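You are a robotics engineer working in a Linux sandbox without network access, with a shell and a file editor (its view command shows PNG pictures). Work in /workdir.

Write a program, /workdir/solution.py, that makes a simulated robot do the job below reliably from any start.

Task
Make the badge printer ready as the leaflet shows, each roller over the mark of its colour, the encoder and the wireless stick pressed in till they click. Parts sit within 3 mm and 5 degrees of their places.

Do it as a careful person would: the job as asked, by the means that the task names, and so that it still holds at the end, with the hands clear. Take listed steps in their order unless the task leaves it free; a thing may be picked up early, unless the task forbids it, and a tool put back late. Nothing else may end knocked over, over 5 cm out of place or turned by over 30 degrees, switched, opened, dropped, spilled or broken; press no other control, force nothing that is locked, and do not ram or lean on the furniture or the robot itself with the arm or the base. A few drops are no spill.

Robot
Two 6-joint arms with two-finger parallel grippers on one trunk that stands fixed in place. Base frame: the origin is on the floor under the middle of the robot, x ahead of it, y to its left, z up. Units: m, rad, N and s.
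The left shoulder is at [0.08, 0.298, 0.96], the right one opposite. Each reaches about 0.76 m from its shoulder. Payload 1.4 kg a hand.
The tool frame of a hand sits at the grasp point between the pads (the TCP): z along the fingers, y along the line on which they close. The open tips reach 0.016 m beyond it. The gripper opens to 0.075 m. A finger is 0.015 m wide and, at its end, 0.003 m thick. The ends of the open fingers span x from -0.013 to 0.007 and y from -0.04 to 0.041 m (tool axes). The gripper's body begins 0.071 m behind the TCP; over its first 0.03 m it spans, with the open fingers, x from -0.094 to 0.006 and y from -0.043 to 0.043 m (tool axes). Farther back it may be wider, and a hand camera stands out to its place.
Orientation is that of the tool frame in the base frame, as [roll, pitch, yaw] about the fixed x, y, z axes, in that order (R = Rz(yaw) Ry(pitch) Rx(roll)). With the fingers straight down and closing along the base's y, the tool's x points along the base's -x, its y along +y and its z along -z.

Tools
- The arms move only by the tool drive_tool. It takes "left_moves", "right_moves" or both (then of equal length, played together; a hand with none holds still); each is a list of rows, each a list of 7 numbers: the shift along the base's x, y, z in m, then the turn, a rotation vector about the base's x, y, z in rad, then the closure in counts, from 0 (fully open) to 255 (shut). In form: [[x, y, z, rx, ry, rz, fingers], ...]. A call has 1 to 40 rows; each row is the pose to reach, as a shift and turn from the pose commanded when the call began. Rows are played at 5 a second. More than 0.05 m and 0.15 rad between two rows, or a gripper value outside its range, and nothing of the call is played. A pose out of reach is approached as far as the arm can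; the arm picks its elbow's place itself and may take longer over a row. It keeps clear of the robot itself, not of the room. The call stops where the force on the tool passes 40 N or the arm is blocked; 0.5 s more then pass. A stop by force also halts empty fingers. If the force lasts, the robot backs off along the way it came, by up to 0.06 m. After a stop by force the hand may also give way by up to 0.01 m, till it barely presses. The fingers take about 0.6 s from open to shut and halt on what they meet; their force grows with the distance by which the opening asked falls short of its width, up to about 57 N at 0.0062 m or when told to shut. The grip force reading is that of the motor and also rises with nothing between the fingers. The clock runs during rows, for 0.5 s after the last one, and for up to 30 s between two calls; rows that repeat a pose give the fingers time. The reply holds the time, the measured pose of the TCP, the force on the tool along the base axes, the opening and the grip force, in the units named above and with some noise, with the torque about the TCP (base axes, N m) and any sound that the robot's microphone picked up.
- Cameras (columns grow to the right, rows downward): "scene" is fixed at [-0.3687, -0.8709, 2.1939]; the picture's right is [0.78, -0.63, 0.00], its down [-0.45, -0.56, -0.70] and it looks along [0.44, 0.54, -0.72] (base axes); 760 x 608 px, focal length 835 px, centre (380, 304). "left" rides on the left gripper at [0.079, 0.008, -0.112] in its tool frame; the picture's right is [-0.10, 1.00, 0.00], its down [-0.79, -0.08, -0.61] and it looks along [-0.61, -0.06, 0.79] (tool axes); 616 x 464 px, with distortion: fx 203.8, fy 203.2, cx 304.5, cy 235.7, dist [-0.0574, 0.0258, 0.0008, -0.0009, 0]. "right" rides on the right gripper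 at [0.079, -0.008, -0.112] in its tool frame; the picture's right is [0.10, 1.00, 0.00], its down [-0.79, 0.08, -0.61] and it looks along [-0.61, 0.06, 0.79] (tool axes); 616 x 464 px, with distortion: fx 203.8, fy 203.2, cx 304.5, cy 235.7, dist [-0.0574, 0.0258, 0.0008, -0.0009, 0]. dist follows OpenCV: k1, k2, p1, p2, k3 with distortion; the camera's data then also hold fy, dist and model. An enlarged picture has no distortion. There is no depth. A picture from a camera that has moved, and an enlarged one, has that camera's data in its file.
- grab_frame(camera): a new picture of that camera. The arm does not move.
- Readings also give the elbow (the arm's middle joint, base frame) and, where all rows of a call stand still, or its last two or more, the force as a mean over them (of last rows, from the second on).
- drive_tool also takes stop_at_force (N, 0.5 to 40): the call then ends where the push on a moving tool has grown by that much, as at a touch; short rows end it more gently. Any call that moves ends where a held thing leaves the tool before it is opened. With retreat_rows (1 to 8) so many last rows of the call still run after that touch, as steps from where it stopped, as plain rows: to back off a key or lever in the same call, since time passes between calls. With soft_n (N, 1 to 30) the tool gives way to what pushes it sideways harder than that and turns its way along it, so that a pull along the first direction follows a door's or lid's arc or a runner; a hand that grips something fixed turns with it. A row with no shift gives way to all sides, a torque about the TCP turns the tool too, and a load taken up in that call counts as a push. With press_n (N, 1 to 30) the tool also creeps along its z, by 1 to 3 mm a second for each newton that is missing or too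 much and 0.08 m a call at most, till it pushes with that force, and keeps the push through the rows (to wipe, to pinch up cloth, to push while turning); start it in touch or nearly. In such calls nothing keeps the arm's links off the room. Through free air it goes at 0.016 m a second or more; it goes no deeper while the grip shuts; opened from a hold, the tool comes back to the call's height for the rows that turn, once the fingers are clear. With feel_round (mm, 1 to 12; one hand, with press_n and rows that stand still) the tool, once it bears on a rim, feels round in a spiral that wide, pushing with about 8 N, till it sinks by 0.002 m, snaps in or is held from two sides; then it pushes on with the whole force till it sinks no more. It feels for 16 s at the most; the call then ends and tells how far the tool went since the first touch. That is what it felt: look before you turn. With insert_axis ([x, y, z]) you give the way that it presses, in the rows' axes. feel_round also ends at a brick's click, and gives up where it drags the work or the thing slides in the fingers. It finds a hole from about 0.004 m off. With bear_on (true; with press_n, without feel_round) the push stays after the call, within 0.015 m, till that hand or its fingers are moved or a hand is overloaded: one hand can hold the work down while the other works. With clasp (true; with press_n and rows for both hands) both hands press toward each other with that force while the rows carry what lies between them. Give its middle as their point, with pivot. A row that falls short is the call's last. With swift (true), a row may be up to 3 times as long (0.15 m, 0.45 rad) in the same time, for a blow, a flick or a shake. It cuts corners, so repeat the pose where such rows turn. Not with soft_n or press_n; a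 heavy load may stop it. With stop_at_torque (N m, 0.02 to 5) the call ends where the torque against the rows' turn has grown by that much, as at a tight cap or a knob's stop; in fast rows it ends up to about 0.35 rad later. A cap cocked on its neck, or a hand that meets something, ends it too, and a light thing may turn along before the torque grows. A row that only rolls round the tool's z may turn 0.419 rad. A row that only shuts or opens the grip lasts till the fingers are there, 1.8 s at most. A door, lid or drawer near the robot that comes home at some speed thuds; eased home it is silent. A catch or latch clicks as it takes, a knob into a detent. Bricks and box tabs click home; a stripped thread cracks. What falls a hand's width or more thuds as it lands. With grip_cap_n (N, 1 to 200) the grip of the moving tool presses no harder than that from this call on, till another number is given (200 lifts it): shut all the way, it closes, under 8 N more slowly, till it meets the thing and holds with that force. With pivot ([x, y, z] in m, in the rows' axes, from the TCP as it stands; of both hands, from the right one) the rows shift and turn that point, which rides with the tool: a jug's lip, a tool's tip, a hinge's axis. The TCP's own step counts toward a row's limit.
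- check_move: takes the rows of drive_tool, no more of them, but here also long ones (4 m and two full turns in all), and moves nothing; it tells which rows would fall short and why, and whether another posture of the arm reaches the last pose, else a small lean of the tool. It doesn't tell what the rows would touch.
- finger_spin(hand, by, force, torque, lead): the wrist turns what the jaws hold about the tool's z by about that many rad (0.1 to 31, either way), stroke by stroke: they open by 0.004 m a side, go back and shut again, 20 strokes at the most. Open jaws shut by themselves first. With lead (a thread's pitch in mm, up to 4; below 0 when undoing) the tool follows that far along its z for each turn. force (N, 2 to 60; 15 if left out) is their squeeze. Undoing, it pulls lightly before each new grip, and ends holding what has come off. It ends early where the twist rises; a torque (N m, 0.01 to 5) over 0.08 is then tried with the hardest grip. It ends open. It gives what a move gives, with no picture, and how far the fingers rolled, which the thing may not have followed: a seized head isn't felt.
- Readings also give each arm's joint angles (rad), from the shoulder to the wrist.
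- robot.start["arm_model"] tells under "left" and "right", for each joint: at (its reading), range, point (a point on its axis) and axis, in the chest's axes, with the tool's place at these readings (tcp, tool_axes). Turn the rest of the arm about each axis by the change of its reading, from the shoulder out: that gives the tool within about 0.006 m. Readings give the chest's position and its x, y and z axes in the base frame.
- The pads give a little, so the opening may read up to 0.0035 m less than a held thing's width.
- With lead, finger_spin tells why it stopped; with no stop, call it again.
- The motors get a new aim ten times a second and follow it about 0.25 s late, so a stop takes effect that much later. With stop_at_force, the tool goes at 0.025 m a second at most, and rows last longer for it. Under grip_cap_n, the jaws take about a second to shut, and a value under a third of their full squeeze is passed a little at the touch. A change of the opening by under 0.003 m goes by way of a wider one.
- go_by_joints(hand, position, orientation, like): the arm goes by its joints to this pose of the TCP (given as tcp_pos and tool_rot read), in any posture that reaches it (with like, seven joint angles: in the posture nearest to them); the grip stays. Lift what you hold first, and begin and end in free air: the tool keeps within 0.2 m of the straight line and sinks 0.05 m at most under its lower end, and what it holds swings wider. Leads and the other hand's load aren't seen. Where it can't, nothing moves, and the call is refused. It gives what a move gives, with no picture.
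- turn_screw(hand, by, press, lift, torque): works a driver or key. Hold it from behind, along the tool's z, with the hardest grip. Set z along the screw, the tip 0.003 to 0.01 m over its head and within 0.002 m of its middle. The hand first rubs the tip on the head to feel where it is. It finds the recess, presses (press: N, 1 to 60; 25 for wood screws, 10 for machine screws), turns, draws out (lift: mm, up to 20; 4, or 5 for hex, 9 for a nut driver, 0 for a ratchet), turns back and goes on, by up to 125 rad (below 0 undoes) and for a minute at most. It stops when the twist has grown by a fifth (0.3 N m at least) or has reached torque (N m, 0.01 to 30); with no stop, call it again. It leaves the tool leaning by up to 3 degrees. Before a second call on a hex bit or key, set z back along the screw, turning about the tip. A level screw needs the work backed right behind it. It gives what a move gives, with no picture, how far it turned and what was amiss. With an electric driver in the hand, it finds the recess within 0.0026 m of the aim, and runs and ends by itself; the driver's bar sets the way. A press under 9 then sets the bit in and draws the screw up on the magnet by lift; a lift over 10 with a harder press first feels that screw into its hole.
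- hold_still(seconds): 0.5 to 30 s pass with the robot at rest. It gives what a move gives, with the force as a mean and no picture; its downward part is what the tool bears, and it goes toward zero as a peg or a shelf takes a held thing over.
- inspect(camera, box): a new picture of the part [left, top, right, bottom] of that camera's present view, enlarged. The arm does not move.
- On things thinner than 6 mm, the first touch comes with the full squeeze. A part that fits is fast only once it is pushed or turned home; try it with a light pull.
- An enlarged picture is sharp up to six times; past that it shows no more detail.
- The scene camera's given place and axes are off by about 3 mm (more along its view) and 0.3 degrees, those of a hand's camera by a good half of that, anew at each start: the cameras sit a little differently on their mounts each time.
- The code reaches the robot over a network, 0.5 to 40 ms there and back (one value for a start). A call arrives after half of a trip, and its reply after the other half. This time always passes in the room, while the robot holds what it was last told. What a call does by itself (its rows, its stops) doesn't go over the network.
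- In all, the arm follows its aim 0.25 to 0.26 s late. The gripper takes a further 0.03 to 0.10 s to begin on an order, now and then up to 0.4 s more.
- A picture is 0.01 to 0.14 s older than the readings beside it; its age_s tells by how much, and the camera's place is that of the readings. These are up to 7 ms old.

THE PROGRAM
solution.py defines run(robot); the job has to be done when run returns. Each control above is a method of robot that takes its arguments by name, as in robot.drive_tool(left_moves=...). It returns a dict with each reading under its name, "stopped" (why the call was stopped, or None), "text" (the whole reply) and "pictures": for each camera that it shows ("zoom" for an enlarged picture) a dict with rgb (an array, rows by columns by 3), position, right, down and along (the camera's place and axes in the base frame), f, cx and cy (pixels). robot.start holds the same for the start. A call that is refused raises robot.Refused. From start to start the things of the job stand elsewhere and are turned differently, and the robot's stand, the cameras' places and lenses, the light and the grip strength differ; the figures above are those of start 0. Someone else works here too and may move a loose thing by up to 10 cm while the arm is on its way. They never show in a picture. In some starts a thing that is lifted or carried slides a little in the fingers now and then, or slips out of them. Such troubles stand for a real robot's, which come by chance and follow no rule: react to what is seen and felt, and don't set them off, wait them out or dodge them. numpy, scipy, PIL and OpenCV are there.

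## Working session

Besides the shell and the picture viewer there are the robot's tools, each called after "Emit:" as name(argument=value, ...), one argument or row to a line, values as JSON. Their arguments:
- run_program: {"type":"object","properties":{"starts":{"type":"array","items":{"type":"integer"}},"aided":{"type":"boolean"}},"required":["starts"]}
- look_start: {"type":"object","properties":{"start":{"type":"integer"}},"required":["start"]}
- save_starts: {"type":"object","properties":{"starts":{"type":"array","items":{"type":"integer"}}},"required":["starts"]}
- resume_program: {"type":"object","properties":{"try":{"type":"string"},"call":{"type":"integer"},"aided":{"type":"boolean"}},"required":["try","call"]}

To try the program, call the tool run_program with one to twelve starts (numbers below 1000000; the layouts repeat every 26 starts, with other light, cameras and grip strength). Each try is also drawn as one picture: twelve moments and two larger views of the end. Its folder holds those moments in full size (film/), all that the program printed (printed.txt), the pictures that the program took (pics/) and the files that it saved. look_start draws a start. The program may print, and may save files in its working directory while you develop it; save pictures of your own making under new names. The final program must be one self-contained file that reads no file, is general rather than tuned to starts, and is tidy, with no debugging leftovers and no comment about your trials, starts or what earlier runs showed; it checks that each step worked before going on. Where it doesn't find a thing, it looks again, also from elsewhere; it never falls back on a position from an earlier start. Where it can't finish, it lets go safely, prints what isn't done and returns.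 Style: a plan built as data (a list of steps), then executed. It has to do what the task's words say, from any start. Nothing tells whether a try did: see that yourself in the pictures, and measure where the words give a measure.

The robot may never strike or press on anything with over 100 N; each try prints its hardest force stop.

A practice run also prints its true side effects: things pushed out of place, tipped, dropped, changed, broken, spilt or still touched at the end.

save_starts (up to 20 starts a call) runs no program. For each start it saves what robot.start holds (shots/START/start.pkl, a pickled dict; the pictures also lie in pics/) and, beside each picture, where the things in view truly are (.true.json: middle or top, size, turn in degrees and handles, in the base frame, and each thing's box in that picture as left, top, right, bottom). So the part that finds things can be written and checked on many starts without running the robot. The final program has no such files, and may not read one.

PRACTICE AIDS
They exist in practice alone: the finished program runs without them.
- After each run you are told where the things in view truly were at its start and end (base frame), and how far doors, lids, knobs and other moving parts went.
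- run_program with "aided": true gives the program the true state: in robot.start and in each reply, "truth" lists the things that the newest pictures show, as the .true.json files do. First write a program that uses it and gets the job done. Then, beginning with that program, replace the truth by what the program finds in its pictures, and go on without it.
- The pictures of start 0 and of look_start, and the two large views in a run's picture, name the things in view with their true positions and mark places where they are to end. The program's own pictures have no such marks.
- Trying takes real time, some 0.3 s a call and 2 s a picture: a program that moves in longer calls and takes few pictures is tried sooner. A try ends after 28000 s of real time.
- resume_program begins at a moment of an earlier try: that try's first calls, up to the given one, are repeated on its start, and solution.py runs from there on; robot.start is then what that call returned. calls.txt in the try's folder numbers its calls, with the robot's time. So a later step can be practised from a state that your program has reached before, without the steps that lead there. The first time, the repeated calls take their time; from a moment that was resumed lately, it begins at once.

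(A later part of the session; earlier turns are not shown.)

Emit:
run_program(
  starts=[100,101,102,103,104,105,106,107,108,109,110,112],
)

```text
start 100: the program ran to its end; ended at 873 s after 406 calls; force stops 0; side effects: none; picture: runs/046_start100/film.png
truly, at the start (base frame, m): feed roller middle [0.377, 0.365, 0.757], turned -77.0 degrees; cleaning roller middle [0.367, 0.412, 0.757], turned -77.0 degrees; ribbon cassette middle [0.353, 0.563, 0.754], turned 169.0 degrees; printer hood middle [0.538, 0.535, 0.78], turned -81.0 degrees; card hopper middle [0.534, -0.103, 0.766], turned -41.0 degrees; blank card stack middle [0.41, -0.116, 0.75], turned 21.0 degrees; card weight middle [0.388, -0.315, 0.75], turned -147.0 degrees; hopper lid middle [0.314, 0.128, 0.751], turned 79.0 degrees; card catcher middle [0.533, -0.28, 0.754], turned -114.0 degrees; card encoder middle [0.278, 0.347, 0.75], turned -120.0 degrees; wireless stick middle [0.423, 0.168, 0.769], turned -94.0 degrees; stick stand middle [0.423, 0.168, 0.749], turned -94.0 degrees; badge printer middle [0.53, 0.18, 0.79], turned -90.0 degrees; roller rest middle [0.372, 0.388, 0.752], turned -77.0 degrees
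truly, at the end (base frame, m): feed roller middle [0.529, 0.206, 0.815], turned -90.0 degrees; cleaning roller middle [0.53, 0.154, 0.815], turned -90.0 degrees; ribbon cassette middle [0.53, 0.18, 0.843], turned -90.0 degrees; printer hood middle [0.53, 0.18, 0.842], turned -90.0 degrees; card hopper middle [0.531, 0.049, 0.828], turned -90.0 degrees; blank card stack middle [0.531, 0.049, 0.816], turned -90.0 degrees; card weight middle [0.531, 0.05, 0.836], turned -91.0 degrees; hopper lid middle [0.531, 0.049, 0.859], turned -90.0 degrees; card catcher middle [0.53, 0.31, 0.816], turned 90.0 degrees; card encoder middle [0.53, 0.18, 0.812], turned -90.0 degrees; wireless stick middle [0.481, 0.31, 0.821], turned 92.0 degrees; roller rest middle [0.373, 0.387, 0.752], turned -77.0 degrees; stick stand middle [0.423, 0.168, 0.749], turned -94.0 degrees
t646 catcher: it slipped out of the fingers
t867 The printer is ready.

start 101: the program ran to its end; ended at 1030 s after 461 calls; force stops 0; side effects: none; picture: runs/046_start101/film.png
truly, at the start (base frame, m): feed roller middle [0.44, 0.086, 0.757], turned -102.0 degrees; cleaning roller middle [0.45, 0.133, 0.757], turned -102.0 degrees; ribbon cassette middle [0.394, 0.361, 0.754], turned 107.0 degrees; printer hood middle [0.635, 0.254, 0.78], turned -164.0 degrees; card hopper middle [0.451, -0.298, 0.766], turned 76.0 degrees; blank card stack middle [0.382, -0.027, 0.75], turned -37.0 degrees; card weight middle [0.567, -0.378, 0.75], turned 127.0 degrees; hopper lid middle [0.519, -0.539, 0.751], turned -179.0 degrees; card catcher middle [0.724, -0.407, 0.754], turned -147.0 degrees; card encoder middle [0.482, 0.011, 0.75], turned 12.0 degrees; wireless stick middle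 [0.45, -0.193, 0.769], turned -79.0 degrees; stick stand middle [0.45, -0.193, 0.749], turned -79.0 degrees; badge printer middle [0.58, -0.07, 0.79], turned -90.0 degrees; roller rest middle [0.445, 0.109, 0.752], turned -102.0 degrees
truly, at the end (base frame, m): feed roller middle [0.579, -0.044, 0.815], turned -90.0 degrees; cleaning roller middle [0.58, -0.097, 0.815], turned -90.0 degrees; ribbon cassette middle [0.58, -0.071, 0.843], turned 90.0 degrees; printer hood middle [0.58, -0.07, 0.842], turned 90.0 degrees; card hopper middle [0.581, -0.201, 0.828], turned 90.0 degrees; blank card stack middle [0.58, -0.2, 0.816], turned -90.0 degrees; card weight middle [0.582, -0.201, 0.836], turned 90.0 degrees; hopper lid middle [0.581, -0.201, 0.859], turned -90.0 degrees; card catcher middle [0.581, 0.06, 0.816], turned 90.0 degrees; card encoder middle [0.58, -0.07, 0.812], turned -90.0 degrees; wireless stick middle [0.531, 0.06, 0.821], turned -92.0 degrees; stick stand middle [0.45, -0.193, 0.749], turned -79.0 degrees
t231 ribbon cassette: it is not where it was
t819 catcher: it slipped out of the fingers
t1021 The printer is ready.

start 102: the program ran to its end; ended at 869 s after 421 calls; force stops 0; side effects: none; picture: runs/046_start102/film.png
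truly, at the start (base frame, m): feed roller middle [0.403, 0.328, 0.757], turned -119.0 degrees; cleaning roller middle [0.426, 0.37, 0.757], turned -119.0 degrees; ribbon cassette middle [0.454, 0.54, 0.754], turned -90.0 degrees; printer hood middle [0.727, 0.574, 0.78], turned -147.0 degrees; card hopper middle [0.66, -0.061, 0.766], turned -5.0 degrees; blank card stack middle [0.393, -0.048, 0.75], turned -29.0 degrees; card weight middle [0.501, -0.268, 0.75], turned 89.0 degrees; hopper lid middle [0.393, 0.051, 0.751], turned -174.0 degrees; card catcher middle [0.604, -0.232, 0.754], turned -114.0 degrees; card encoder middle [0.388, 0.208, 0.75], turned -133.0 degrees; wireless stick middle [0.445, 0.218, 0.769], turned -61.0 degrees; roller rest middle [0.414, 0.348, 0.752], turned -119.0 degrees; stick stand middle [0.445, 0.218, 0.749], turned -61.0 degrees; badge printer middle [0.58, 0.23, 0.79], turned -90.0 degrees
truly, at the end (base frame, m): feed roller middle [0.581, 0.256, 0.815], turned -90.0 degrees; cleaning roller middle [0.581, 0.204, 0.815], turned -90.0 degrees; ribbon cassette middle [0.579, 0.23, 0.843], turned -90.0 degrees; printer hood middle [0.581, 0.23, 0.842], turned 90.0 degrees; card hopper middle [0.581, 0.099, 0.828], turned 90.0 degrees; blank card stack middle [0.581, 0.099, 0.816], turned -90.0 degrees; card weight middle [0.582, 0.098, 0.836], turned -90.0 degrees; hopper lid middle [0.581, 0.098, 0.859], turned -89.0 degrees; card catcher middle [0.58, 0.36, 0.816], turned -90.0 degrees; card encoder middle [0.58, 0.23, 0.812], turned -89.0 degrees; wireless stick middle [0.531, 0.36, 0.821], turned -92.0 degrees; roller rest middle [0.415, 0.35, 0.752], turned -119.0 degrees; stick stand middle [0.445, 0.219, 0.749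], turned -61.0 degrees
t861 The printer is ready.

start 103: the program ran to its end; ended at 694 s after 350 calls; force stops 0; side effects: none; picture: runs/046_start103/film.png
truly, at the start (base frame, m): feed roller middle [0.344, 0.206, 0.757], turned -93.0 degrees; cleaning roller middle [0.346, 0.253, 0.757], turned -93.0 degrees; ribbon cassette middle [0.389, 0.414, 0.754], turned 166.0 degrees; printer hood middle [0.573, 0.471, 0.78], turned -103.0 degrees; card hopper middle [0.676, -0.189, 0.766], turned 29.0 degrees; blank card stack middle [0.49, -0.208, 0.75], turned -166.0 degrees; card weight middle [0.389, -0.336, 0.75], turned 160.0 degrees; hopper lid middle [0.32, -0.076, 0.751], turned 45.0 degrees; card catcher middle [0.366, -0.21, 0.754], turned -144.0 degrees; card encoder middle [0.332, 0.059, 0.75], turned 6.0 degrees; wireless stick middle [0.352, 0.12, 0.769], turned -121.0 degrees; stick stand middle [0.352, 0.12, 0.749], turned -121.0 degrees; roller rest middle [0.345, 0.229, 0.752], turned -93.0 degrees; badge printer middle [0.53, 0.08, 0.79], turned -90.0 degrees
truly, at the end (base frame, m): feed roller middle [0.53, 0.106, 0.815], turned -90.0 degrees; cleaning roller middle [0.531, 0.054, 0.815], turned -90.0 degrees; ribbon cassette middle [0.53, 0.079, 0.843], turned -90.0 degrees; printer hood middle [0.531, 0.08, 0.842], turned -90.0 degrees; card hopper middle [0.53, -0.051, 0.828], turned 90.0 degrees; blank card stack middle [0.531, -0.05, 0.816], turned -90.0 degrees; card weight middle [0.532, -0.05, 0.836], turned 90.0 degrees; hopper lid middle [0.53, -0.051, 0.859], turned 91.0 degrees; card catcher middle [0.531, 0.21, 0.816], turned -90.0 degrees; card encoder middle [0.53, 0.08, 0.812], turned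 -90.0 degrees; wireless stick middle [0.481, 0.21, 0.821], turned -90.0 degrees; roller rest middle [0.346, 0.23, 0.752], turned -93.0 degrees
t683 The printer is ready.

start 104: the program ran to its end; ended at 695 s after 342 calls; force stops 0; side effects: none; picture: runs/046_start104/film.png
truly, at the start (base frame, m): feed roller middle [0.331, 0.367, 0.757], turned -91.0 degrees; cleaning roller middle [0.332, 0.415, 0.757], turned -91.0 degrees; ribbon cassette middle [0.442, 0.677, 0.754], turned 147.0 degrees; printer hood middle [0.607, 0.552, 0.78], turned 86.0 degrees; card hopper middle [0.607, -0.008, 0.766], turned 177.0 degrees; blank card stack middle [0.481, -0.15, 0.75], turned 120.0 degrees; card weight middle [0.428, -0.275, 0.75], turned 68.0 degrees; hopper lid middle [0.355, 0.085, 0.751], turned -175.0 degrees; card catcher middle [0.635, -0.098, 0.754], turned 179.0 degrees; card encoder middle [0.418, 0.292, 0.75], turned -58.0 degrees; wireless stick middle [0.42, 0.22, 0.769], turned -63.0 degrees; roller rest middle [0.331, 0.391, 0.752], turned -91.0 degrees; stick stand middle [0.42, 0.22, 0.749], turned -63.0 degrees; badge printer middle [0.53, 0.23, 0.79], turned -90.0 degrees
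truly, at the end (base frame, m): feed roller middle [0.531, 0.256, 0.815], turned -90.0 degrees; cleaning roller middle [0.531, 0.204, 0.815], turned -90.0 degrees; ribbon cassette middle [0.53, 0.23, 0.843], turned 90.0 degrees; printer hood middle [0.531, 0.23, 0.842], turned 90.0 degrees; card hopper middle [0.53, 0.098, 0.828], turned 90.0 degrees; blank card stack middle [0.53, 0.098, 0.816], turned 90.0 degrees; card weight middle [0.529, 0.098, 0.836], turned 90.0 degrees; hopper lid middle [0.529, 0.098, 0.859], turned -90.0 degrees; card catcher middle [0.53, 0.36, 0.816], turned -90.0 degrees; card encoder middle [0.53, 0.23, 0.812], turned -88.0 degrees; wireless stick middle [0.481, 0.36, 0.821], turned -91.0 degrees; roller rest middle [0.333, 0.391, 0.752], turned -91.0 degrees; stick stand middle [0.42, 0.22, 0.749], turned -65.0 degrees; badge printer middle [0.53, 0.23, 0.79], turned -90.0 degrees
t685 The printer is ready.

start 105: the program ran to its end; ended at 1378 s after 774 calls; force stops 0; side effects: none; picture: runs/046_start105/film.png
truly, at the start (base frame, m): feed roller middle [0.372, 0.345, 0.757], turned -104.0 degrees; cleaning roller middle [0.384, 0.391, 0.757], turned -104.0 degrees; ribbon cassette middle [0.368, 0.213, 0.754], turned -172.0 degrees; printer hood middle [0.542, 0.485, 0.78], turned -132.0 degrees; card hopper middle [0.667, -0.105, 0.766], turned 81.0 degrees; blank card stack middle [0.322, -0.008, 0.75], turned 152.0 degrees; card weight middle [0.46, -0.083, 0.75], turned -154.0 degrees; hopper lid middle [0.351, -0.165, 0.751], turned 72.0 degrees; card catcher middle [0.54, -0.28, 0.754], turned -19.0 degrees; card encoder middle [0.39, 0.525, 0.75], turned -82.0 degrees; wireless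 stick middle [0.385, 0.126, 0.769], turned -95.0 degrees; stick stand middle [0.385, 0.126, 0.749], turned -95.0 degrees; roller rest middle [0.378, 0.367, 0.752], turned -104.0 degrees; badge printer middle [0.53, 0.18, 0.79], turned -90.0 degrees
truly, at the end (base frame, m): feed roller middle [0.531, 0.206, 0.815], turned -90.0 degrees; cleaning roller middle [0.529, 0.154, 0.815], turned -90.0 degrees; ribbon cassette middle [0.531, 0.179, 0.843], turned -90.0 degrees; printer hood middle [0.53, 0.18, 0.842], turned -90.0 degrees; card hopper middle [0.53, 0.049, 0.828], turned 90.0 degrees; blank card stack middle [0.531, 0.05, 0.816], turned 89.0 degrees; card weight middle [0.531, 0.048, 0.836], turned -91.0 degrees; hopper lid middle [0.53, 0.049, 0.859], turned 90.0 degrees; card catcher middle [0.54, -0.28, 0.754], turned -19.0 degrees; card encoder middle [0.53, 0.18, 0.812], turned -88.0 degrees; wireless stick middle [0.385, 0.126, 0.769], turned -95.0 degrees; roller rest middle [0.379, 0.368, 0.752], turned -104.0 degrees
t383 card stack: the fingers missed it
t425 card stack: it has been moved
t489 card stack: the fingers missed it
t753 catcher: it is not where it was
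t818 catcher: it is not where it was
t874 catcher: it is not where it was
t934 catcher: it is not where it was
t998 catcher: it is not where it was
t1060 catcher: it is not where it was
t1127 catcher: it is not where it was
t1193 catcher: it is not where it was
t1257 catcher: it is not where it was
t1322 catcher: it is not where it was
(most recent call last):
  File "solution.py", line 2275, in run
    action(job, *arguments)
    ~~~~~~^^^^^^^^^^^^^^^^^
  File "solution.py", line 2242, in fit
    self.persist(self.parts[name], self.advance)
    ~~~~~~~~~~~~^^^^^^^^^^^^^^^^^^^^^^^^^^^^^^^^
  File "solution.py", line 2216, in persist
    raise Stuck("too many attempts have failed")
<run_path>.Stuck: too many attempts have failed

t1370 Stopped: too many attempts have failed. Not done: stand the catcher in its place; press the wireless stick in

start 106: the program ran to its end; ended at 781 s after 353 calls; force stops 0; side effects: none; picture: runs/046_start106/film.png
truly, at the start (base frame, m): feed roller middle [0.443, 0.209, 0.757], turned -85.0 degrees; cleaning roller middle [0.439, 0.257, 0.757], turned -85.0 degrees; ribbon cassette middle [0.437, 0.389, 0.754], turned -105.0 degrees; printer hood middle [0.695, 0.375, 0.78], turned -1.0 degrees; card hopper middle [0.379, -0.238, 0.766], turned 11.0 degrees; blank card stack middle [0.501, -0.24, 0.75], turned -94.0 degrees; card weight middle [0.444, -0.435, 0.75], turned 136.0 degrees; hopper lid middle [0.429, -0.12, 0.751], turned -11.0 degrees; card catcher middle [0.649, -0.232, 0.754], turned 56.0 degrees; card encoder middle [0.441, -0.011, 0.75], turned -72.0 degrees; wireless stick middle [0.48, 0.092, 0.769], turned -98.0 degrees; roller rest middle [0.441, 0.232, 0.752], turned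 -85.0 degrees; stick stand middle [0.48, 0.092, 0.749], turned -98.0 degrees; badge printer middle [0.58, 0.03, 0.79], turned -90.0 degrees
truly, at the end (base frame, m): feed roller middle [0.581, 0.056, 0.815], turned -90.0 degrees; cleaning roller middle [0.581, 0.003, 0.815], turned -90.0 degrees; ribbon cassette middle [0.58, 0.029, 0.843], turned -90.0 degrees; printer hood middle [0.581, 0.029, 0.842], turned -90.0 degrees; card hopper middle [0.58, -0.101, 0.828], turned 90.0 degrees; blank card stack middle [0.579, -0.101, 0.816], turned -90.0 degrees; card weight middle [0.58, -0.102, 0.836], turned 90.0 degrees; hopper lid middle [0.58, -0.101, 0.859], turned -90.0 degrees; card catcher middle [0.58, 0.159, 0.816], turned -90.0 degrees; card encoder middle [0.58, 0.03, 0.812], turned -89.0 degrees; wireless stick middle [0.531, 0.16, 0.821], turned -90.0 degrees; roller rest middle [0.443, 0.232, 0.752], turned -86.0 degrees
t438 card stack: it is not where it was
t774 The printer is ready.

start 107: the program ran to its end; ended at 830 s after 402 calls; force stops 0; side effects: none; picture: runs/046_start107/film.png
truly, at the start (base frame, m): feed roller middle [0.44, 0.166, 0.757], turned -88.0 degrees; cleaning roller middle [0.438, 0.214, 0.757], turned -88.0 degrees; ribbon cassette middle [0.471, 0.437, 0.754], turned -119.0 degrees; printer hood middle [0.643, 0.453, 0.78], turned -111.0 degrees; card hopper middle [0.788, -0.304, 0.766], turned 99.0 degrees; blank card stack middle [0.395, -0.173, 0.75], turned -136.0 degrees; card weight middle [0.405, -0.285, 0.75], turned 80.0 degrees; hopper lid middle [0.433, 0.057, 0.751], turned 74.0 degrees; card catcher middle [0.59, -0.265, 0.754], turned -146.0 degrees; card encoder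 middle [0.37, 0.16, 0.75], turned -175.0 degrees; wireless stick middle [0.474, -0.04, 0.769], turned -101.0 degrees; roller rest middle [0.439, 0.19, 0.752], turned -88.0 degrees; stick stand middle [0.474, -0.04, 0.749], turned -101.0 degrees; badge printer middle [0.58, 0.03, 0.79], turned -90.0 degrees
truly, at the end (base frame, m): feed roller middle [0.58, 0.056, 0.815], turned -90.0 degrees; cleaning roller middle [0.58, 0.004, 0.815], turned -90.0 degrees; ribbon cassette middle [0.58, 0.03, 0.843], turned -90.0 degrees; printer hood middle [0.581, 0.03, 0.842], turned -90.0 degrees; card hopper middle [0.58, -0.101, 0.828], turned 90.0 degrees; blank card stack middle [0.58, -0.102, 0.816], turned 90.0 degrees; card weight middle [0.582, -0.101, 0.836], turned 90.0 degrees; hopper lid middle [0.581, -0.101, 0.859], turned 90.0 degrees; card catcher middle [0.581, 0.159, 0.816], turned 90.0 degrees; card encoder middle [0.58, 0.03, 0.812], turned -90.0 degrees; wireless stick middle [0.531, 0.16, 0.821], turned -88.0 degrees; roller rest middle [0.441, 0.19, 0.752], turned -89.0 degrees
t510 card weight: it slipped out of the fingers
t824 The printer is ready.

start 108: the program ran to its end; ended at 1125 s after 505 calls; force stops 0; side effects: none; picture: runs/046_start108/film.png
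truly, at the start (base frame, m): feed roller middle [0.369, 0.271, 0.757], turned -100.0 degrees; cleaning roller middle [0.377, 0.318, 0.757], turned -100.0 degrees; ribbon cassette middle [0.408, 0.469, 0.754], turned 43.0 degrees; printer hood middle [0.584, 0.481, 0.78], turned 7.0 degrees; card hopper middle [0.562, -0.212, 0.766], turned -149.0 degrees; blank card stack middle [0.417, -0.25, 0.75], turned -14.0 degrees; card weight middle [0.478, -0.339, 0.75], turned 179.0 degrees; hopper lid middle [0.402, -0.11, 0.751], turned -40.0 degrees; card catcher middle [0.599, -0.377, 0.754], turned -26.0 degrees; card encoder middle [0.589, 0.376, 0.75], turned -80.0 degrees; wireless stick middle [0.467, -0.004, 0.769], turned -72.0 degrees; stick stand middle [0.467, -0.004, 0.749], turned -72.0 degrees; roller rest middle [0.373, 0.294, 0.752], turned -100.0 degrees; badge printer middle [0.58, 0.13, 0.79], turned -90.0 degrees
truly, at the end (base frame, m): feed roller middle [0.58, 0.156, 0.815], turned -90.0 degrees; cleaning roller middle [0.58, 0.104, 0.815], turned -90.0 degrees; ribbon cassette middle [0.58, 0.13, 0.843], turned 90.0 degrees; printer hood middle [0.579, 0.129, 0.842], turned -90.0 degrees; card hopper middle [0.58, -0.001, 0.828], turned -90.0 degrees; blank card stack middle [0.58, -0.001, 0.816], turned 90.0 degrees; card weight middle [0.582, 0.0, 0.836], turned -91.0 degrees; hopper lid middle [0.58, 0.0, 0.859], turned -90.0 degrees; card catcher middle [0.58, 0.259, 0.816], turned -90.0 degrees; card encoder middle [0.58, 0.13, 0.812], turned -89.0 degrees; wireless stick middle [0.467, -0.004, 0.769], turned -72.0 degrees; roller rest middle [0.374, 0.294, 0.752], turned -101.0 degrees
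t504 regrasp card stack
t782 wireless stick: it is not where it was
t816 wireless stick: it is not where it was
t850 wireless stick: it is not where it was
t885 wireless stick: it is not where it was
t920 wireless stick: it is not where it was
t954 wireless stick: it is not where it was
t989 wireless stick: it is not where it was
t1024 wireless stick: it is not where it was
t1058 wireless stick: it is not where it was
t1093 wireless stick: it is not where it was
(most recent call last):
  File "solution.py", line 2275, in run
    action(job, *arguments)
    ~~~~~~^^^^^^^^^^^^^^^^^
  File "solution.py", line 2242, in fit
    self.persist(self.parts[name], self.advance)
    ~~~~~~~~~~~~^^^^^^^^^^^^^^^^^^^^^^^^^^^^^^^^
  File "solution.py", line 2216, in persist
    raise Stuck("too many attempts have failed")
<run_path>.Stuck: too many attempts have failed

t1115 Stopped: too many attempts have failed. Not done: press the wireless stick in till it clicks

start 109: the program ran to its end; ended at 715 s after 322 calls; force stops 0; side effects: none; picture: runs/046_start109/film.png
truly, at the start (base frame, m): feed roller middle [0.427, 0.216, 0.757], turned -116.0 degrees; cleaning roller middle [0.447, 0.26, 0.757], turned -116.0 degrees; ribbon cassette middle [0.481, 0.457, 0.754], turned -160.0 degrees; printer hood middle [0.736, 0.515, 0.78], turned -63.0 degrees; card hopper middle [0.619, -0.129, 0.766], turned -85.0 degrees; blank card stack middle [0.497, -0.166, 0.75], turned 49.0 degrees; card weight middle [0.529, -0.285, 0.75], turned -87.0 degrees; hopper lid middle [0.442, -0.017, 0.751], turned -132.0 degrees; card catcher middle [0.759, -0.286, 0.754], turned -168.0 degrees; card encoder middle [0.348, 0.041, 0.75], turned -115.0 degrees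; wireless stick middle [0.404, 0.11, 0.769], turned -118.0 degrees; roller rest middle [0.437, 0.237, 0.752], turned -116.0 degrees
truly, at the end (base frame, m): feed roller middle [0.58, 0.156, 0.815], turned -90.0 degrees; ribbon cassette middle [0.58, 0.13, 0.843], turned 90.0 degrees; printer hood middle [0.58, 0.13, 0.842], turned -90.0 degrees; card hopper middle [0.58, -0.001, 0.828], turned -90.0 degrees; blank card stack middle [0.58, 0.0, 0.816], turned 90.0 degrees; card weight middle [0.581, 0.0, 0.836], turned -90.0 degrees; hopper lid middle [0.58, -0.001, 0.859], turned -89.0 degrees; card catcher middle [0.58, 0.259, 0.816], turned 90.0 degrees; card encoder middle [0.58, 0.13, 0.812], turned -89.0 degrees; wireless stick middle [0.531, 0.26, 0.821], turned 92.0 degrees; roller rest middle [0.438, 0.237, 0.752], turned -116.0 degrees
t708 The printer is ready.

start 110: the program ran to its end; ended at 1117 s after 505 calls; force stops 0; side effects: none; picture: runs/046_start110/film.png
truly, at the start (base frame, m): feed roller middle [0.353, 0.303, 0.757], turned -107.0 degrees; cleaning roller middle [0.367, 0.349, 0.757], turned -107.0 degrees; ribbon cassette middle [0.473, 0.66, 0.754], turned 160.0 degrees; printer hood middle [0.7, 0.558, 0.78], turned -59.0 degrees; card hopper middle [0.773, -0.163, 0.766], turned 32.0 degrees; blank card stack middle [0.488, -0.102, 0.75], turned 64.0 degrees; card weight middle [0.653, -0.047, 0.75], turned 151.0 degrees; hopper lid middle [0.321, 0.012, 0.751], turned -169.0 degrees; card catcher middle [0.524, -0.231, 0.754], turned -38.0 degrees; card encoder middle [0.427, 0.0, 0.75], turned 120.0 degrees; wireless stick middle [0.375, 0.118, 0.769], turned -101.0 degrees; stick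 stand middle [0.375, 0.118, 0.749], turned -101.0 degrees; roller rest middle [0.36, 0.325, 0.752], turned -107.0 degrees; badge printer middle [0.53, 0.23, 0.79], turned -90.0 degrees; printer leaflet middle [0.715, 0.227, 0.873], turned -88.0 degrees
truly, at the end (base frame, m): feed roller middle [0.53, 0.256, 0.815], turned -90.0 degrees; cleaning roller middle [0.53, 0.204, 0.815], turned -90.0 degrees; ribbon cassette middle [0.531, 0.229, 0.843], turned 90.0 degrees; printer hood middle [0.53, 0.229, 0.842], turned -90.0 degrees; card hopper middle [0.53, 0.098, 0.828], turned 90.0 degrees; blank card stack middle [0.53, 0.098, 0.816], turned 90.0 degrees; card weight middle [0.53, 0.099, 0.836], turned 90.0 degrees; hopper lid middle [0.53, 0.098, 0.859], turned -90.0 degrees; card catcher middle [0.53, 0.36, 0.816], turned 90.0 degrees; card encoder middle [0.53, 0.23, 0.812], turned -89.0 degrees; wireless stick middle [0.481, 0.36, 0.821], turned 90.0 degrees; roller rest middle [0.361, 0.326, 0.752], turned -107.0 degrees; badge printer middle [0.53, 0.23, 0.79], turned -90.0 degrees
t488 card stack: it slipped out of the fingers
t566 card stack: it slipped out of the fingers
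t675 card stack: it slipped out of the fingers
t1111 The printer is ready.

start 112: the program ran to its end; ended at 1467 s after 661 calls; force stops 0; side effects: none; picture: runs/046_start112/film.png
truly, at the start (base frame, m): feed roller middle [0.34, 0.247, 0.757], turned -119.0 degrees; cleaning roller middle [0.363, 0.289, 0.757], turned -119.0 degrees; ribbon cassette middle [0.361, 0.505, 0.754], turned -145.0 degrees; printer hood middle [0.584, 0.48, 0.78], turned -72.0 degrees; card hopper middle [0.525, -0.152, 0.766], turned -26.0 degrees; blank card stack middle [0.793, -0.162, 0.75], turned -61.0 degrees; card weight middle [0.401, -0.257, 0.75], turned 28.0 degrees; hopper lid middle [0.32, -0.008, 0.751], turned 163.0 degrees; card catcher middle [0.62, -0.267, 0.754], turned -1.0 degrees; card encoder middle [0.483, 0.471, 0.75], turned -65.0 degrees; wireless stick middle [0.39, 0.131, 0.769], turned -85.0 degrees; roller rest middle [0.351, 0.268, 0.752], turned -119.0 degrees
truly, at the end (base frame, m): feed roller middle [0.34, 0.247, 0.757], turned -120.0 degrees; cleaning roller middle [0.363, 0.289, 0.757], turned -119.0 degrees; ribbon cassette middle [0.361, 0.505, 0.754], turned -145.0 degrees; printer hood middle [0.584, 0.48, 0.78], turned -72.0 degrees; card hopper middle [0.52, -0.155, 0.766], turned -27.0 degrees; blank card stack middle [0.732, -0.197, 0.75], turned -22.0 degrees; card weight middle [0.401, -0.257, 0.75], turned 28.0 degrees; hopper lid middle [0.32, -0.008, 0.751], turned 163.0 degrees; card catcher middle [0.62, -0.267, 0.754], turned -1.0 degrees; card encoder middle [0.483, 0.471, 0.75], turned -65.0 degrees; wireless stick middle [0.39, 0.131, 0.769], turned -85.0 degrees; roller rest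 middle [0.351, 0.268, 0.752], turned -119.0 degrees
t206 feed roller: it slipped out of the fingers
t344 feed roller: it is not where it was
t479 feed roller: it is not where it was
t610 feed roller: it is not where it was
t731 feed roller: it is not where it was
t852 feed roller: it is not where it was
t974 feed roller: it is not where it was
t1099 feed roller: it is not where it was
t1223 feed roller: it is not where it was
t1344 feed roller: it is not where it was
(most recent call last):
  File "solution.py", line 2275, in run
    action(job, *arguments)
    ~~~~~~^^^^^^^^^^^^^^^^^
  File "solution.py", line 2242, in fit
    self.persist(self.parts[name], self.advance)
    ~~~~~~~~~~~~^^^^^^^^^^^^^^^^^^^^^^^^^^^^^^^^
  File "solution.py", line 2216, in persist
    raise Stuck("too many attempts have failed")
<run_path>.Stuck: too many attempts have failed

t1455 Stopped: too many attempts have failed. Not done: lay the red feed roller over the red mark; lay the blue clea
```

```bash
cd /workdir/runs/046_start105; grep -a -n "PLAN\|SAY\|DONE\|RELEASE\|!!\|SHOVE\|ROUND" log.txt | cut -c1-190 | sed -n 1,75p; grep -a "^FOUND" log.txt | sed -n '1p;2p;3p;4p' | cut -c1-620
```

```text
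8:ROUND [5, 6, 7, 8] prin1.00 leaf0.69 hopp0.62
33:ROUND [9, 10, 11, 12] prin1.00 leaf0.69 rest0.57 stan0.72 enco0.55 cass0.54 hood0.84 hopp0.62 stac0.70 weig0.60 lid0.60 catc0.84
34:PLAN feed roller left cost0.3 w22 gap 39 tilt15d q[  8  26 111  31   6  20] -> tilt15d q[-11  52  52  64  -2 -11] to [542.1 194.9 810.4]  c20 0.8s
51:RELEASE cost0.2 gap29 drop0.0 at[539.6 196.2 -1.0] wanted [542.1 194.9 -1.2]
80:DONE feed roller True [0.4 0.1 0.1 -0.0 0.0 0.0] t112
81:PLAN cleaning roller left cost0.4 w16 gap 34 tilt15d q[ 16  28 106  35   8  28] -> tilt15d q[-17  53  48  67  -4 -17] to [539.7 144.9 810.8]  c43 0.2s
94:RELEASE cost0.2 gap19 drop0.0 at[540.1 144.7 -1.2] wanted [539.7 144.9 -1.2]
123:DONE cleaning roller True [-0.4 0.0 -0.1 -0.0 -0.0 -0.0] t151
124:PLAN encoder left cost0.2 w30 gap 48 tilt0u q[ 39  47  74  61   0 -61] -> tilt0u q[  -9   55   44   82    1 -100] to [540.9 170.7 797.9]  c64 0.2s
135:RELEASE cost0.2 gap38 drop0.0 at[540.3 170.6 -1.2] wanted [540.9 170.7 -1.3]
171:   !! ['heard: snap']
180:DONE encoder True [0.0 -0.0 -0.0 0.0 -0.0 0.6] t194
181:PLAN ribbon cassette left cost0.3 w58 gap 75 tilt10u q[-11  45  81  65   4 -20] -> tilt10u q[ -5  53  45  83  11 -96] to [540.3 170.6 825.1]  c87 0.6s
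196:RELEASE cost0.2 gap66 drop0.0 at[540.0 171.0 178.8] wanted [540.3 170.6 178.8]
224:DONE ribbon cassette True [-0.3 0.2 -0.0 0.0 -0.0 0.0] t233
225:PLAN hood left cost0.8 w56 gap 74 tilt35d q[28 55 48 66 32 64] -> tilt35d q[-16  30  80  39  -8 -15] to [539.9 170.7 798.3]  c108 2.6s
236:RELEASE cost0.3 gap64 drop0.0 at[540.1 170.4 178.8] wanted [539.9 170.7 178.8]
271:DONE hood True [0.1 0.3 -0.5 -0.0 -0.0 -0.2] t285
272:PLAN hopper right cost1.8 w2 gap 19 tilt40d q[17 64 43 36 16 23] -> tilt40d q[38 46 61 39 23 33] to [537.1 39.2 798.7]  c134 0.5s
287:RELEASE cost0.5 gap10 drop0.0 at[537.0 39.1 178.8] wanted [537.1 39.2 178.8]
316:DONE hopper True [-0.5 -0.5 -0.2 0.0 -0.0 -0.2] t336
317:PLAN card stack right cost2.8 w54 gap 72 tilt50d q[65 42 91 48 49 96] -> tilt50d q[ 27  57  41  52 -43 -48] to [537.5 39.9 837.6]  c159 1.6s
332:SAY card stack: the fingers missed it
345:ROUND [67, 68, 69, 70] prin1.00 leaf0.69 rest0.45 stan0.45 stac0.49 weig0.58 lid0.68 catc0.68
364:ROUND [71, 72, 73, 74] prin1.00 leaf0.69 rest0.73 stan0.75 stac0.60 weig0.61 lid0.70 catc0.68
366:PLAN card stack right cost2.1 w54 gap 72 tilt40d q[52 35 82 37 31 48] -> tilt55d q[ 26  55  49  43 -47 -47] to [534.2 41.1 838.0]  c189 4.8s
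377:SAY card stack: it has been moved
378:PLAN card stack right cost1.8 w54 gap 72 tilt29d q[48 40 71 47 21 47] -> tilt55d q[ 26  54  49  43 -47 -46] to [533.0 40.9 837.9]  c197 8.2s
397:SAY card stack: the fingers missed it
405:ROUND [82, 83, 84, 85] prin1.00 leaf0.69 rest0.45 stan0.45 weig0.45 lid0.45 catc0.58
419:ROUND [86, 87, 88, 89] prin1.00 leaf0.69 rest0.74 stan0.74 stac0.36 weig0.50 lid0.45 catc0.87
425:ROUND [90, 91, 92, 93] prin1.00 leaf0.69 rest0.74 stan0.74 stac0.36 weig0.50 lid0.45 catc0.87
435:ROUND [94, 95, 96, 97] prin1.00 leaf0.69 rest0.74 stan0.74 stac0.38 weig0.54 lid0.45 catc0.87
439:ROUND [98, 99, 100, 101] prin1.00 leaf0.69 rest0.74 stan0.74 stac0.38 weig0.54 lid0.45 catc0.87
452:ROUND [102, 103, 104, 105] prin1.00 leaf0.69 rest0.77 stan0.74 stac0.69 weig0.67 lid0.45 catc0.87
454:PLAN card stack left cost2.3 w54 gap 72 tilt35d q[-52  31 113   6 -13 -22] -> tilt35d q[-21  57  38  74  33  64] to [532.5 39.6 832.6]  c257 3.4s
467:RELEASE cost2.4 gap62 drop0.03 at[532.4 39.6 178.6] wanted [532.5 39.6 178.6]
525:DONE card stack True [-0.3 0.1 0.2 0.0 -0.0 0.0] t658
526:PLAN card weight left cost0.6 w28 gap 46 tilt30d q[-41  58  55  41  12  19] -> tilt30d q[-30  48  54  53 -14 -28] to [532.4 39.6 823.0]  c286 0.3s
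538:RELEASE cost0.2 gap36 drop0.0 at[532.4 39.7 178.6] wanted [532.4 39.6 178.6]
568:DONE card weight True [-0.3 0.7 0.3 -0.0 0.0 -0.1] t702
569:PLAN hopper lid left cost0.6 w36 gap 54 tilt30d q[-61  60  51  47 -19 -39] -> tilt30d q[-30  47  51  57 -14 -28] to [532.4 39.7 846.0]  c308 0.3s
581:RELEASE cost0.2 gap44 drop0.0 at[532.3 39.9 178.6] wanted [532.4 39.7 178.6]
609:DONE hopper lid True [-0.1 0.3 -0.0 0.0 -0.0 0.1] t738
610:PLAN catcher right cost2.7 w60 gap 75 tilt10d q[ 2 57 54 59  3 23] -> tilt10d q[35 38 90 41  1 14] to [373.0 -84.6 740.0]  c327 7.9s
613:SAY catcher: it is not where it was
618:ROUND [133, 134, 135, 136] prin1.00 leaf0.69 rest0.45 stan0.45
627:ROUND [137, 138, 139, 140] prin1.00 leaf0.69 rest0.75 stan0.73
636:ROUND [141, 142, 143, 144] prin1.00 leaf0.69 rest0.78 stan0.73
645:ROUND [145, 146, 147, 148] prin1.00 leaf0.69 rest0.78 stan0.73
652:ROUND [149, 150, 151, 152] prin1.00 leaf0.69 rest0.78 stan0.73
662:ROUND [153, 154, 155, 156] prin1.00 leaf0.69 rest0.78 stan0.78 catc0.70
664:PLAN catcher right cost2.7 w60 gap 75 tilt10d q[ 2 57 54 59  3 23] -> tilt10d q[35 38 90 42  2 13] to [373.0 -84.6 740.0]  c367 8.9s
667:SAY catcher: it is not where it was
674:ROUND [159, 160, 161, 162] prin1.00 leaf0.69 rest0.70 stan0.45
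685:ROUND [163, 164, 165, 166] prin1.00 leaf0.69 rest0.76 stan0.74
693:ROUND [167, 168, 169, 170] prin1.00 leaf0.69 rest0.78 stan0.74
701:ROUND [171, 172, 173, 174] prin1.00 leaf0.69 rest0.78 stan0.74
706:ROUND [175, 176, 177, 178] prin1.00 leaf0.69 rest0.78 stan0.74
715:ROUND [179, 180, 181, 182] prin1.00 leaf0.69 rest0.78 stan0.76 catc0.69
717:PLAN catcher right cost2.7 w60 gap 75 tilt10d q[ 2 57 54 59  4 23] -> tilt10d q[35 38 90 42  2 14] to [373.0 -84.6 740.0]  c408 8.0s
720:SAY catcher: it is not where it was
726:ROUND [185, 186, 187, 188] prin1.00 leaf0.69 rest0.45 stan0.45
736:ROUND [189, 190, 191, 192] prin1.00 leaf0.69 rest0.78 stan0.75
744:ROUND [193, 194, 195, 196] prin1.00 leaf0.69 rest0.80 stan0.75
750:ROUND [197, 198, 199, 200] prin1.00 leaf0.69 rest0.80 stan0.75 catc0.42
754:ROUND [201, 202, 203, 204] prin1.00 leaf0.69 rest0.80 stan0.75 catc0.42
764:ROUND [205, 206, 207, 208] prin1.00 leaf0.69 rest0.80 stan0.78 catc0.71
766:PLAN catcher right cost2.7 w60 gap 75 tilt10d q[ 2 57 54 59  4 23] -> tilt10d q[35 38 90 41  2 14] to [373.0 -84.6 740.0]  c451 8.4s
769:SAY catcher: it is not where it was
774:ROUND [211, 212, 213, 214] prin1.00 leaf0.69 rest0.45 stan0.45
783:ROUND [215, 216, 217, 218] prin1.00 leaf0.69 rest0.78 stan0.73
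788:ROUND [219, 220, 221, 222] prin1.00 leaf0.69 rest0.79 stan0.73
794:ROUND [223, 224, 225, 226] prin1.00 leaf0.69 rest0.79 stan0.73
798:ROUND [227, 228, 229, 230] prin1.00 leaf0.69 rest0.79 stan0.73
FOUND printer [536.1 171.4 -1.1], leaflet [834.8 175.5 -1.2], roller rest [386.7 363.0 -15.0], stick stand [388.8 122.1 -4.8], feed roller [537.1 197.7 -1.1], cleaning roller [535.3 145.6 -1.1], encoder [536.2 171.5 -0.5], ribbon cassette [536.6 171.4 178.9], hood [536.1 171.3 178.7], hopper [534.2 41.1 178.7], card stack [403.5 28.9 -92.3], card weight [460.2 -88.5 114.7], hopper lid [349.3 -167.5 160.5], catcher [536.1 -286.3 69.7], wireless stick [388.8 122.1 -4.8]
FOUND printer [534.6 169.9 -1.2], leaflet [833.2 173.6 -1.2], roller rest [386.2 361.3 -15.2], stick stand [387.5 120.0 -5.3], feed roller [535.7 196.2 -1.2], cleaning roller [533.8 144.1 -1.2], encoder [534.7 169.9 -0.5], ribbon cassette [535.1 169.9 178.8], hood [534.6 169.8 178.6], hopper [532.5 39.6 178.6], card stack [323.7 -11.2 -120.0], card weight [458.1 -90.8 114.6], hopper lid [346.8 -169.6 160.3], catcher [533.9 -289.4 69.5], wireless stick [387.5 120.0 -5.3]
FOUND printer [534.2 170.2 -1.2], leaflet [832.8 173.9 -1.3], roller rest [386.1 361.5 -15.2], stick stand [387.3 119.9 -5.5], feed roller [535.3 196.4 -1.2], cleaning roller [533.4 144.4 -1.2], encoder [534.3 170.2 -0.6], ribbon cassette [534.7 170.2 178.8], hood [534.1 170.1 178.6], hopper [532.1 39.8 178.6], card stack [532.4 39.7 178.6], card weight [532.4 39.1 178.4], hopper lid [532.3 39.6 178.7], catcher [533.1 -286.9 69.6], wireless stick [387.3 119.9 -5.5]
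FOUND printer [534.2 170.3 -1.2], leaflet [832.8 174.0 -1.3], roller rest [386.2 361.6 -15.3], stick stand [387.4 119.9 -5.6], feed roller [535.3 196.5 -1.2], cleaning roller [533.4 144.5 -1.2], encoder [534.3 170.3 -0.6], ribbon cassette [534.7 170.3 178.8], hood [534.1 170.2 178.6], hopper [532.1 39.9 178.6], card stack [532.4 39.8 178.6], card weight [532.4 39.2 178.4], hopper lid [532.3 39.7 178.7], catcher [533.1 -286.6 69.6], wireless stick [387.4 119.9 -5.6]
```

```bash
cd /workdir/runs/046_start108; n=$(grep -a -n "PLAN wireless" log.txt | head -1 | cut -d: -f1); sed -n "$n,+42p" log.txt | cut -c1-190; grep -a "ROUND" log.txt | head -4
```

```text
PLAN wireless stick left cost0.3 w18 gap 36 tilt25d q[-39  55  52  61 -19 -56] -> tilt25d q[-4 39 73 46  0 -5] to [543.8 256.0 798.9]  c344 0.2s
  l p28 dq[-40.2 3.0 -3.0 9.9 -21.4 -55.5] miss[-0.2 0.1 0.0 0.2 -0.2 -0.2] mm[-1.7 -0.4 -1.1] gap36.3 t782 c345 
    pic127 stick stand q0.26 n32 d[-1.3 -0.2 -1.8 0.1 0.2 -0.1] sd[1.7 1.6 1.2 0.3 0.3 1.7]
    pic127 stick stand q0.28 n35 d[-0.8 -0.2 -2.8 0.3 0.8 -0.0] sd[4.0 4.0 3.7 0.7 0.7 1.8]
    pic128 stick stand q0.31 n12 d[-1.8 -0.2 -1.1 0.0 0.1 -0.1] sd[1.7 1.6 1.2 0.3 0.3 1.7]
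    pic128 stick stand q0.35 n14 d[-2.0 -0.3 -1.5 0.1 0.2 -0.6] sd[4.0 4.0 3.7 0.7 0.7 1.8]
SAY wireless stick: it is not where it was
  l p28 dq[58.0 -33.3 12.2 1.6 30.9 69.8] miss[0.1 -0.2 -0.1 0.3 0.1 0.0] mm[-1.3 -0.3 1.3] gap0.0 t789 c348 
  r p28 dq[73.9 20.6 -46.1 4.3 12.9 17.1] miss[-0.0 0.1 0.1 0.2 -0.2 -0.2] mm[-0.7 -0.2 -1.3] gap0.0 t794 c349 
    pic129 ? q0.68 n181 d[1.5 0.4 1.1 0.2 -0.2 -0.2] sd[2.2 2.3 1.9 0.3 0.3 0.3]
    pic132 ? q0.69 n211 d[-0.1 2.0 0.5 -0.1 0.0 0.2] sd[2.5 2.3 1.9 0.3 0.3 0.3]
ROUND [129, 130, 131, 132] prin1.00 leaf0.67 rest0.45
  l p28 dq[3.5 -9.4 13.9 15.8 -5.2 6.2] miss[-0.1 -0.3 -0.1 0.0 -0.3 -0.0] mm[-0.1 0.1 1.7] gap0.0 t801 c354 
  r p28 dq[4.7 -9.4 14.2 15.1 -6.5 7.5] miss[0.0 -0.4 0.3 -0.2 -0.1 -0.2] mm[-0.8 0.1 0.9] gap0.0 t804 c355 
    pic133 ? q0.64 n216 d[0.3 -0.3 -0.1 0.0 -0.0 0.1] sd[1.8 2.3 1.8 0.2 0.2 0.3]
    pic134 ? q0.58 n3 d[-0.0 0.0 0.0 -0.0 0.0 0.0] sd[0.4 0.5 0.5 0.1 0.2 0.1]
    pic135 ? q0.58 n37 d[-1.0 0.9 -0.2 -0.0 0.1 0.1] sd[2.1 2.3 1.8 0.2 0.2 0.3]
    pic136 ? q0.67 n232 d[0.2 -0.1 -0.5 -0.1 0.1 -0.1] sd[0.9 0.5 0.9 0.2 0.2 0.2]
    pic133 roller rest q0.73 n76 d[0.7 0.6 -0.4 0.0 -0.0 -0.1] sd[0.8 0.8 0.7 0.2 0.2 0.2]
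    pic136 roller rest q0.71 n45 d[1.2 -0.1 -1.3 -0.1 -0.1 -0.1] sd[0.6 0.6 0.7 0.2 0.2 0.2]
    pic133 stick stand q0.51 n16 d[1.5 0.7 -0.9 0.1 -0.1 -0.2] sd[0.7 0.7 0.6 0.2 0.2 2.8]
    pic133 stick stand q0.68 n21 d[1.9 1.3 -1.8 0.2 -0.0 -0.1] sd[6.6 4.6 5.8 0.6 0.6 2.9]
ROUND [133, 134, 135, 136] prin1.00 leaf0.67 rest0.70 stan0.61
FOUND printer [589.5 125.6 -0.9], leaflet [851.6 59.2 1.9], roller rest [384.2 293.6 -11.2], stick stand [472.3 -7.5 17.4], feed roller [589.9 151.7 -1.0], cleaning roller [589.1 99.7 -0.9],
PLAN wireless stick left cost0.3 w18 gap 36 tilt25d q[-39  55  53  60 -19 -56] -> tilt25d q[-4 39 72 46  0 -5] to [543.6 256.2 799.3]  c359 0.2s
  r p28 dq[-78.5 -11.0 31.7 -19.4 -6.1 -24.4] miss[0.3 0.1 -0.3 0.2 0.1 0.2] mm[1.6 0.1 1.1] gap0.0 t811 c360 
  l p28 dq[-61.2 43.1 -25.5 -18.5 -25.1 -75.9] miss[-0.1 0.3 -0.0 0.2 0.2 0.2] mm[-1.6 0.0 -2.4] gap36.0 t817 c361 
    pic137 stick stand q0.25 n30 d[0.0 0.1 -0.9 0.2 0.1 -0.3] sd[1.7 1.6 1.3 0.3 0.3 1.7]
    pic137 stick stand q0.27 n33 d[0.3 0.2 -1.4 0.5 0.4 -0.1] sd[4.1 4.0 3.7 0.7 0.7 1.8]
    pic138 stick stand q0.35 n14 d[-0.3 0.2 -0.5 0.1 0.0 -0.2] sd[1.7 1.6 1.3 0.3 0.3 1.7]
    pic138 stick stand q0.36 n14 d[0.0 0.2 -1.0 0.1 -0.0 -0.2] sd[4.1 4.0 3.7 0.7 0.7 1.8]
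SAY wireless stick: it is not where it was
  l p28 dq[57.8 -33.4 11.6 2.1 30.3 69.4] miss[-0.0 -0.3 0.1 0.1 -0.1 0.1] mm[-1.1 -0.3 1.1] gap0.0 t823 c364 
  r p28 dq[73.7 20.9 -46.2 4.3 12.8 17.1] miss[-0.1 -0.0 0.2 -0.1 -0.2 -0.0] mm[-0.2 -0.3 -1.2] gap0.0 t828 c365 
    pic139 ? q0.68 n182 d[0.7 0.0 0.7 0.2 -0.2 -0.2] sd[2.2 2.3 1.8 0.3 0.3 0.3]
    pic141 ? q0.54 n2 d[-0.8 1.5 0.5 0.1 0.0 0.1] sd[2.4 2.3 1.8 0.3 0.3 0.3]
    pic142 ? q0.69 n211 d[0.8 1.4 0.5 -0.0 -0.0 0.1] sd[2.4 2.3 1.8 0.3 0.3 0.3]
ROUND [139, 140, 141, 142] prin1.00 leaf0.67 rest0.45
  l p28 dq[3.6 -9.6 14.0 16.0 -5.0 6.2] miss[0.0 -0.3 0.2 -0.2 -0.2 -0.0] mm[-0.4 0.6 0.6] gap0.0 t835 c370 
  r p28 dq[4.7 -9.5 14.3 15.2 -6.5 7.4] miss[0.0 -0.2 0.1 -0.1 0.0 -0.1] mm[-0.2 -0.0 0.5] gap0.0 t838 c371 
    pic143 ? q0.64 n214 d[0.6 0.0 -0.2 0.0 -0.0 0.1] sd[1.8 2.3 1.8 0.2 0.2 0.3]
    pic144 ? q0.58 n3 d[-0.0 0.0 0.0 -0.0 0.0 0.0] sd[0.4 0.5 0.5 0.1 0.2 0.1]
    pic145 ? q0.57 n35 d[-1.5 0.0 -1.3 -0.1 0.1 0.1] sd[2.1 2.2 1.8 0.2 0.2 0.3]
ROUND [5, 6, 7, 8] prin1.00 leaf0.67 enco0.52 hood0.59 hopp0.65 catc0.70
ROUND [9, 10, 11, 12] prin1.00 leaf0.67 rest0.58 stan0.64 enco0.55 cass0.59 hood0.72 hopp0.72 stac0.54 weig0.72 lid0.48 catc0.70
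ROUND [129, 130, 131, 132] prin1.00 leaf0.67 rest0.45
ROUND [133, 134, 135, 136] prin1.00 leaf0.67 rest0.70 stan0.61
```

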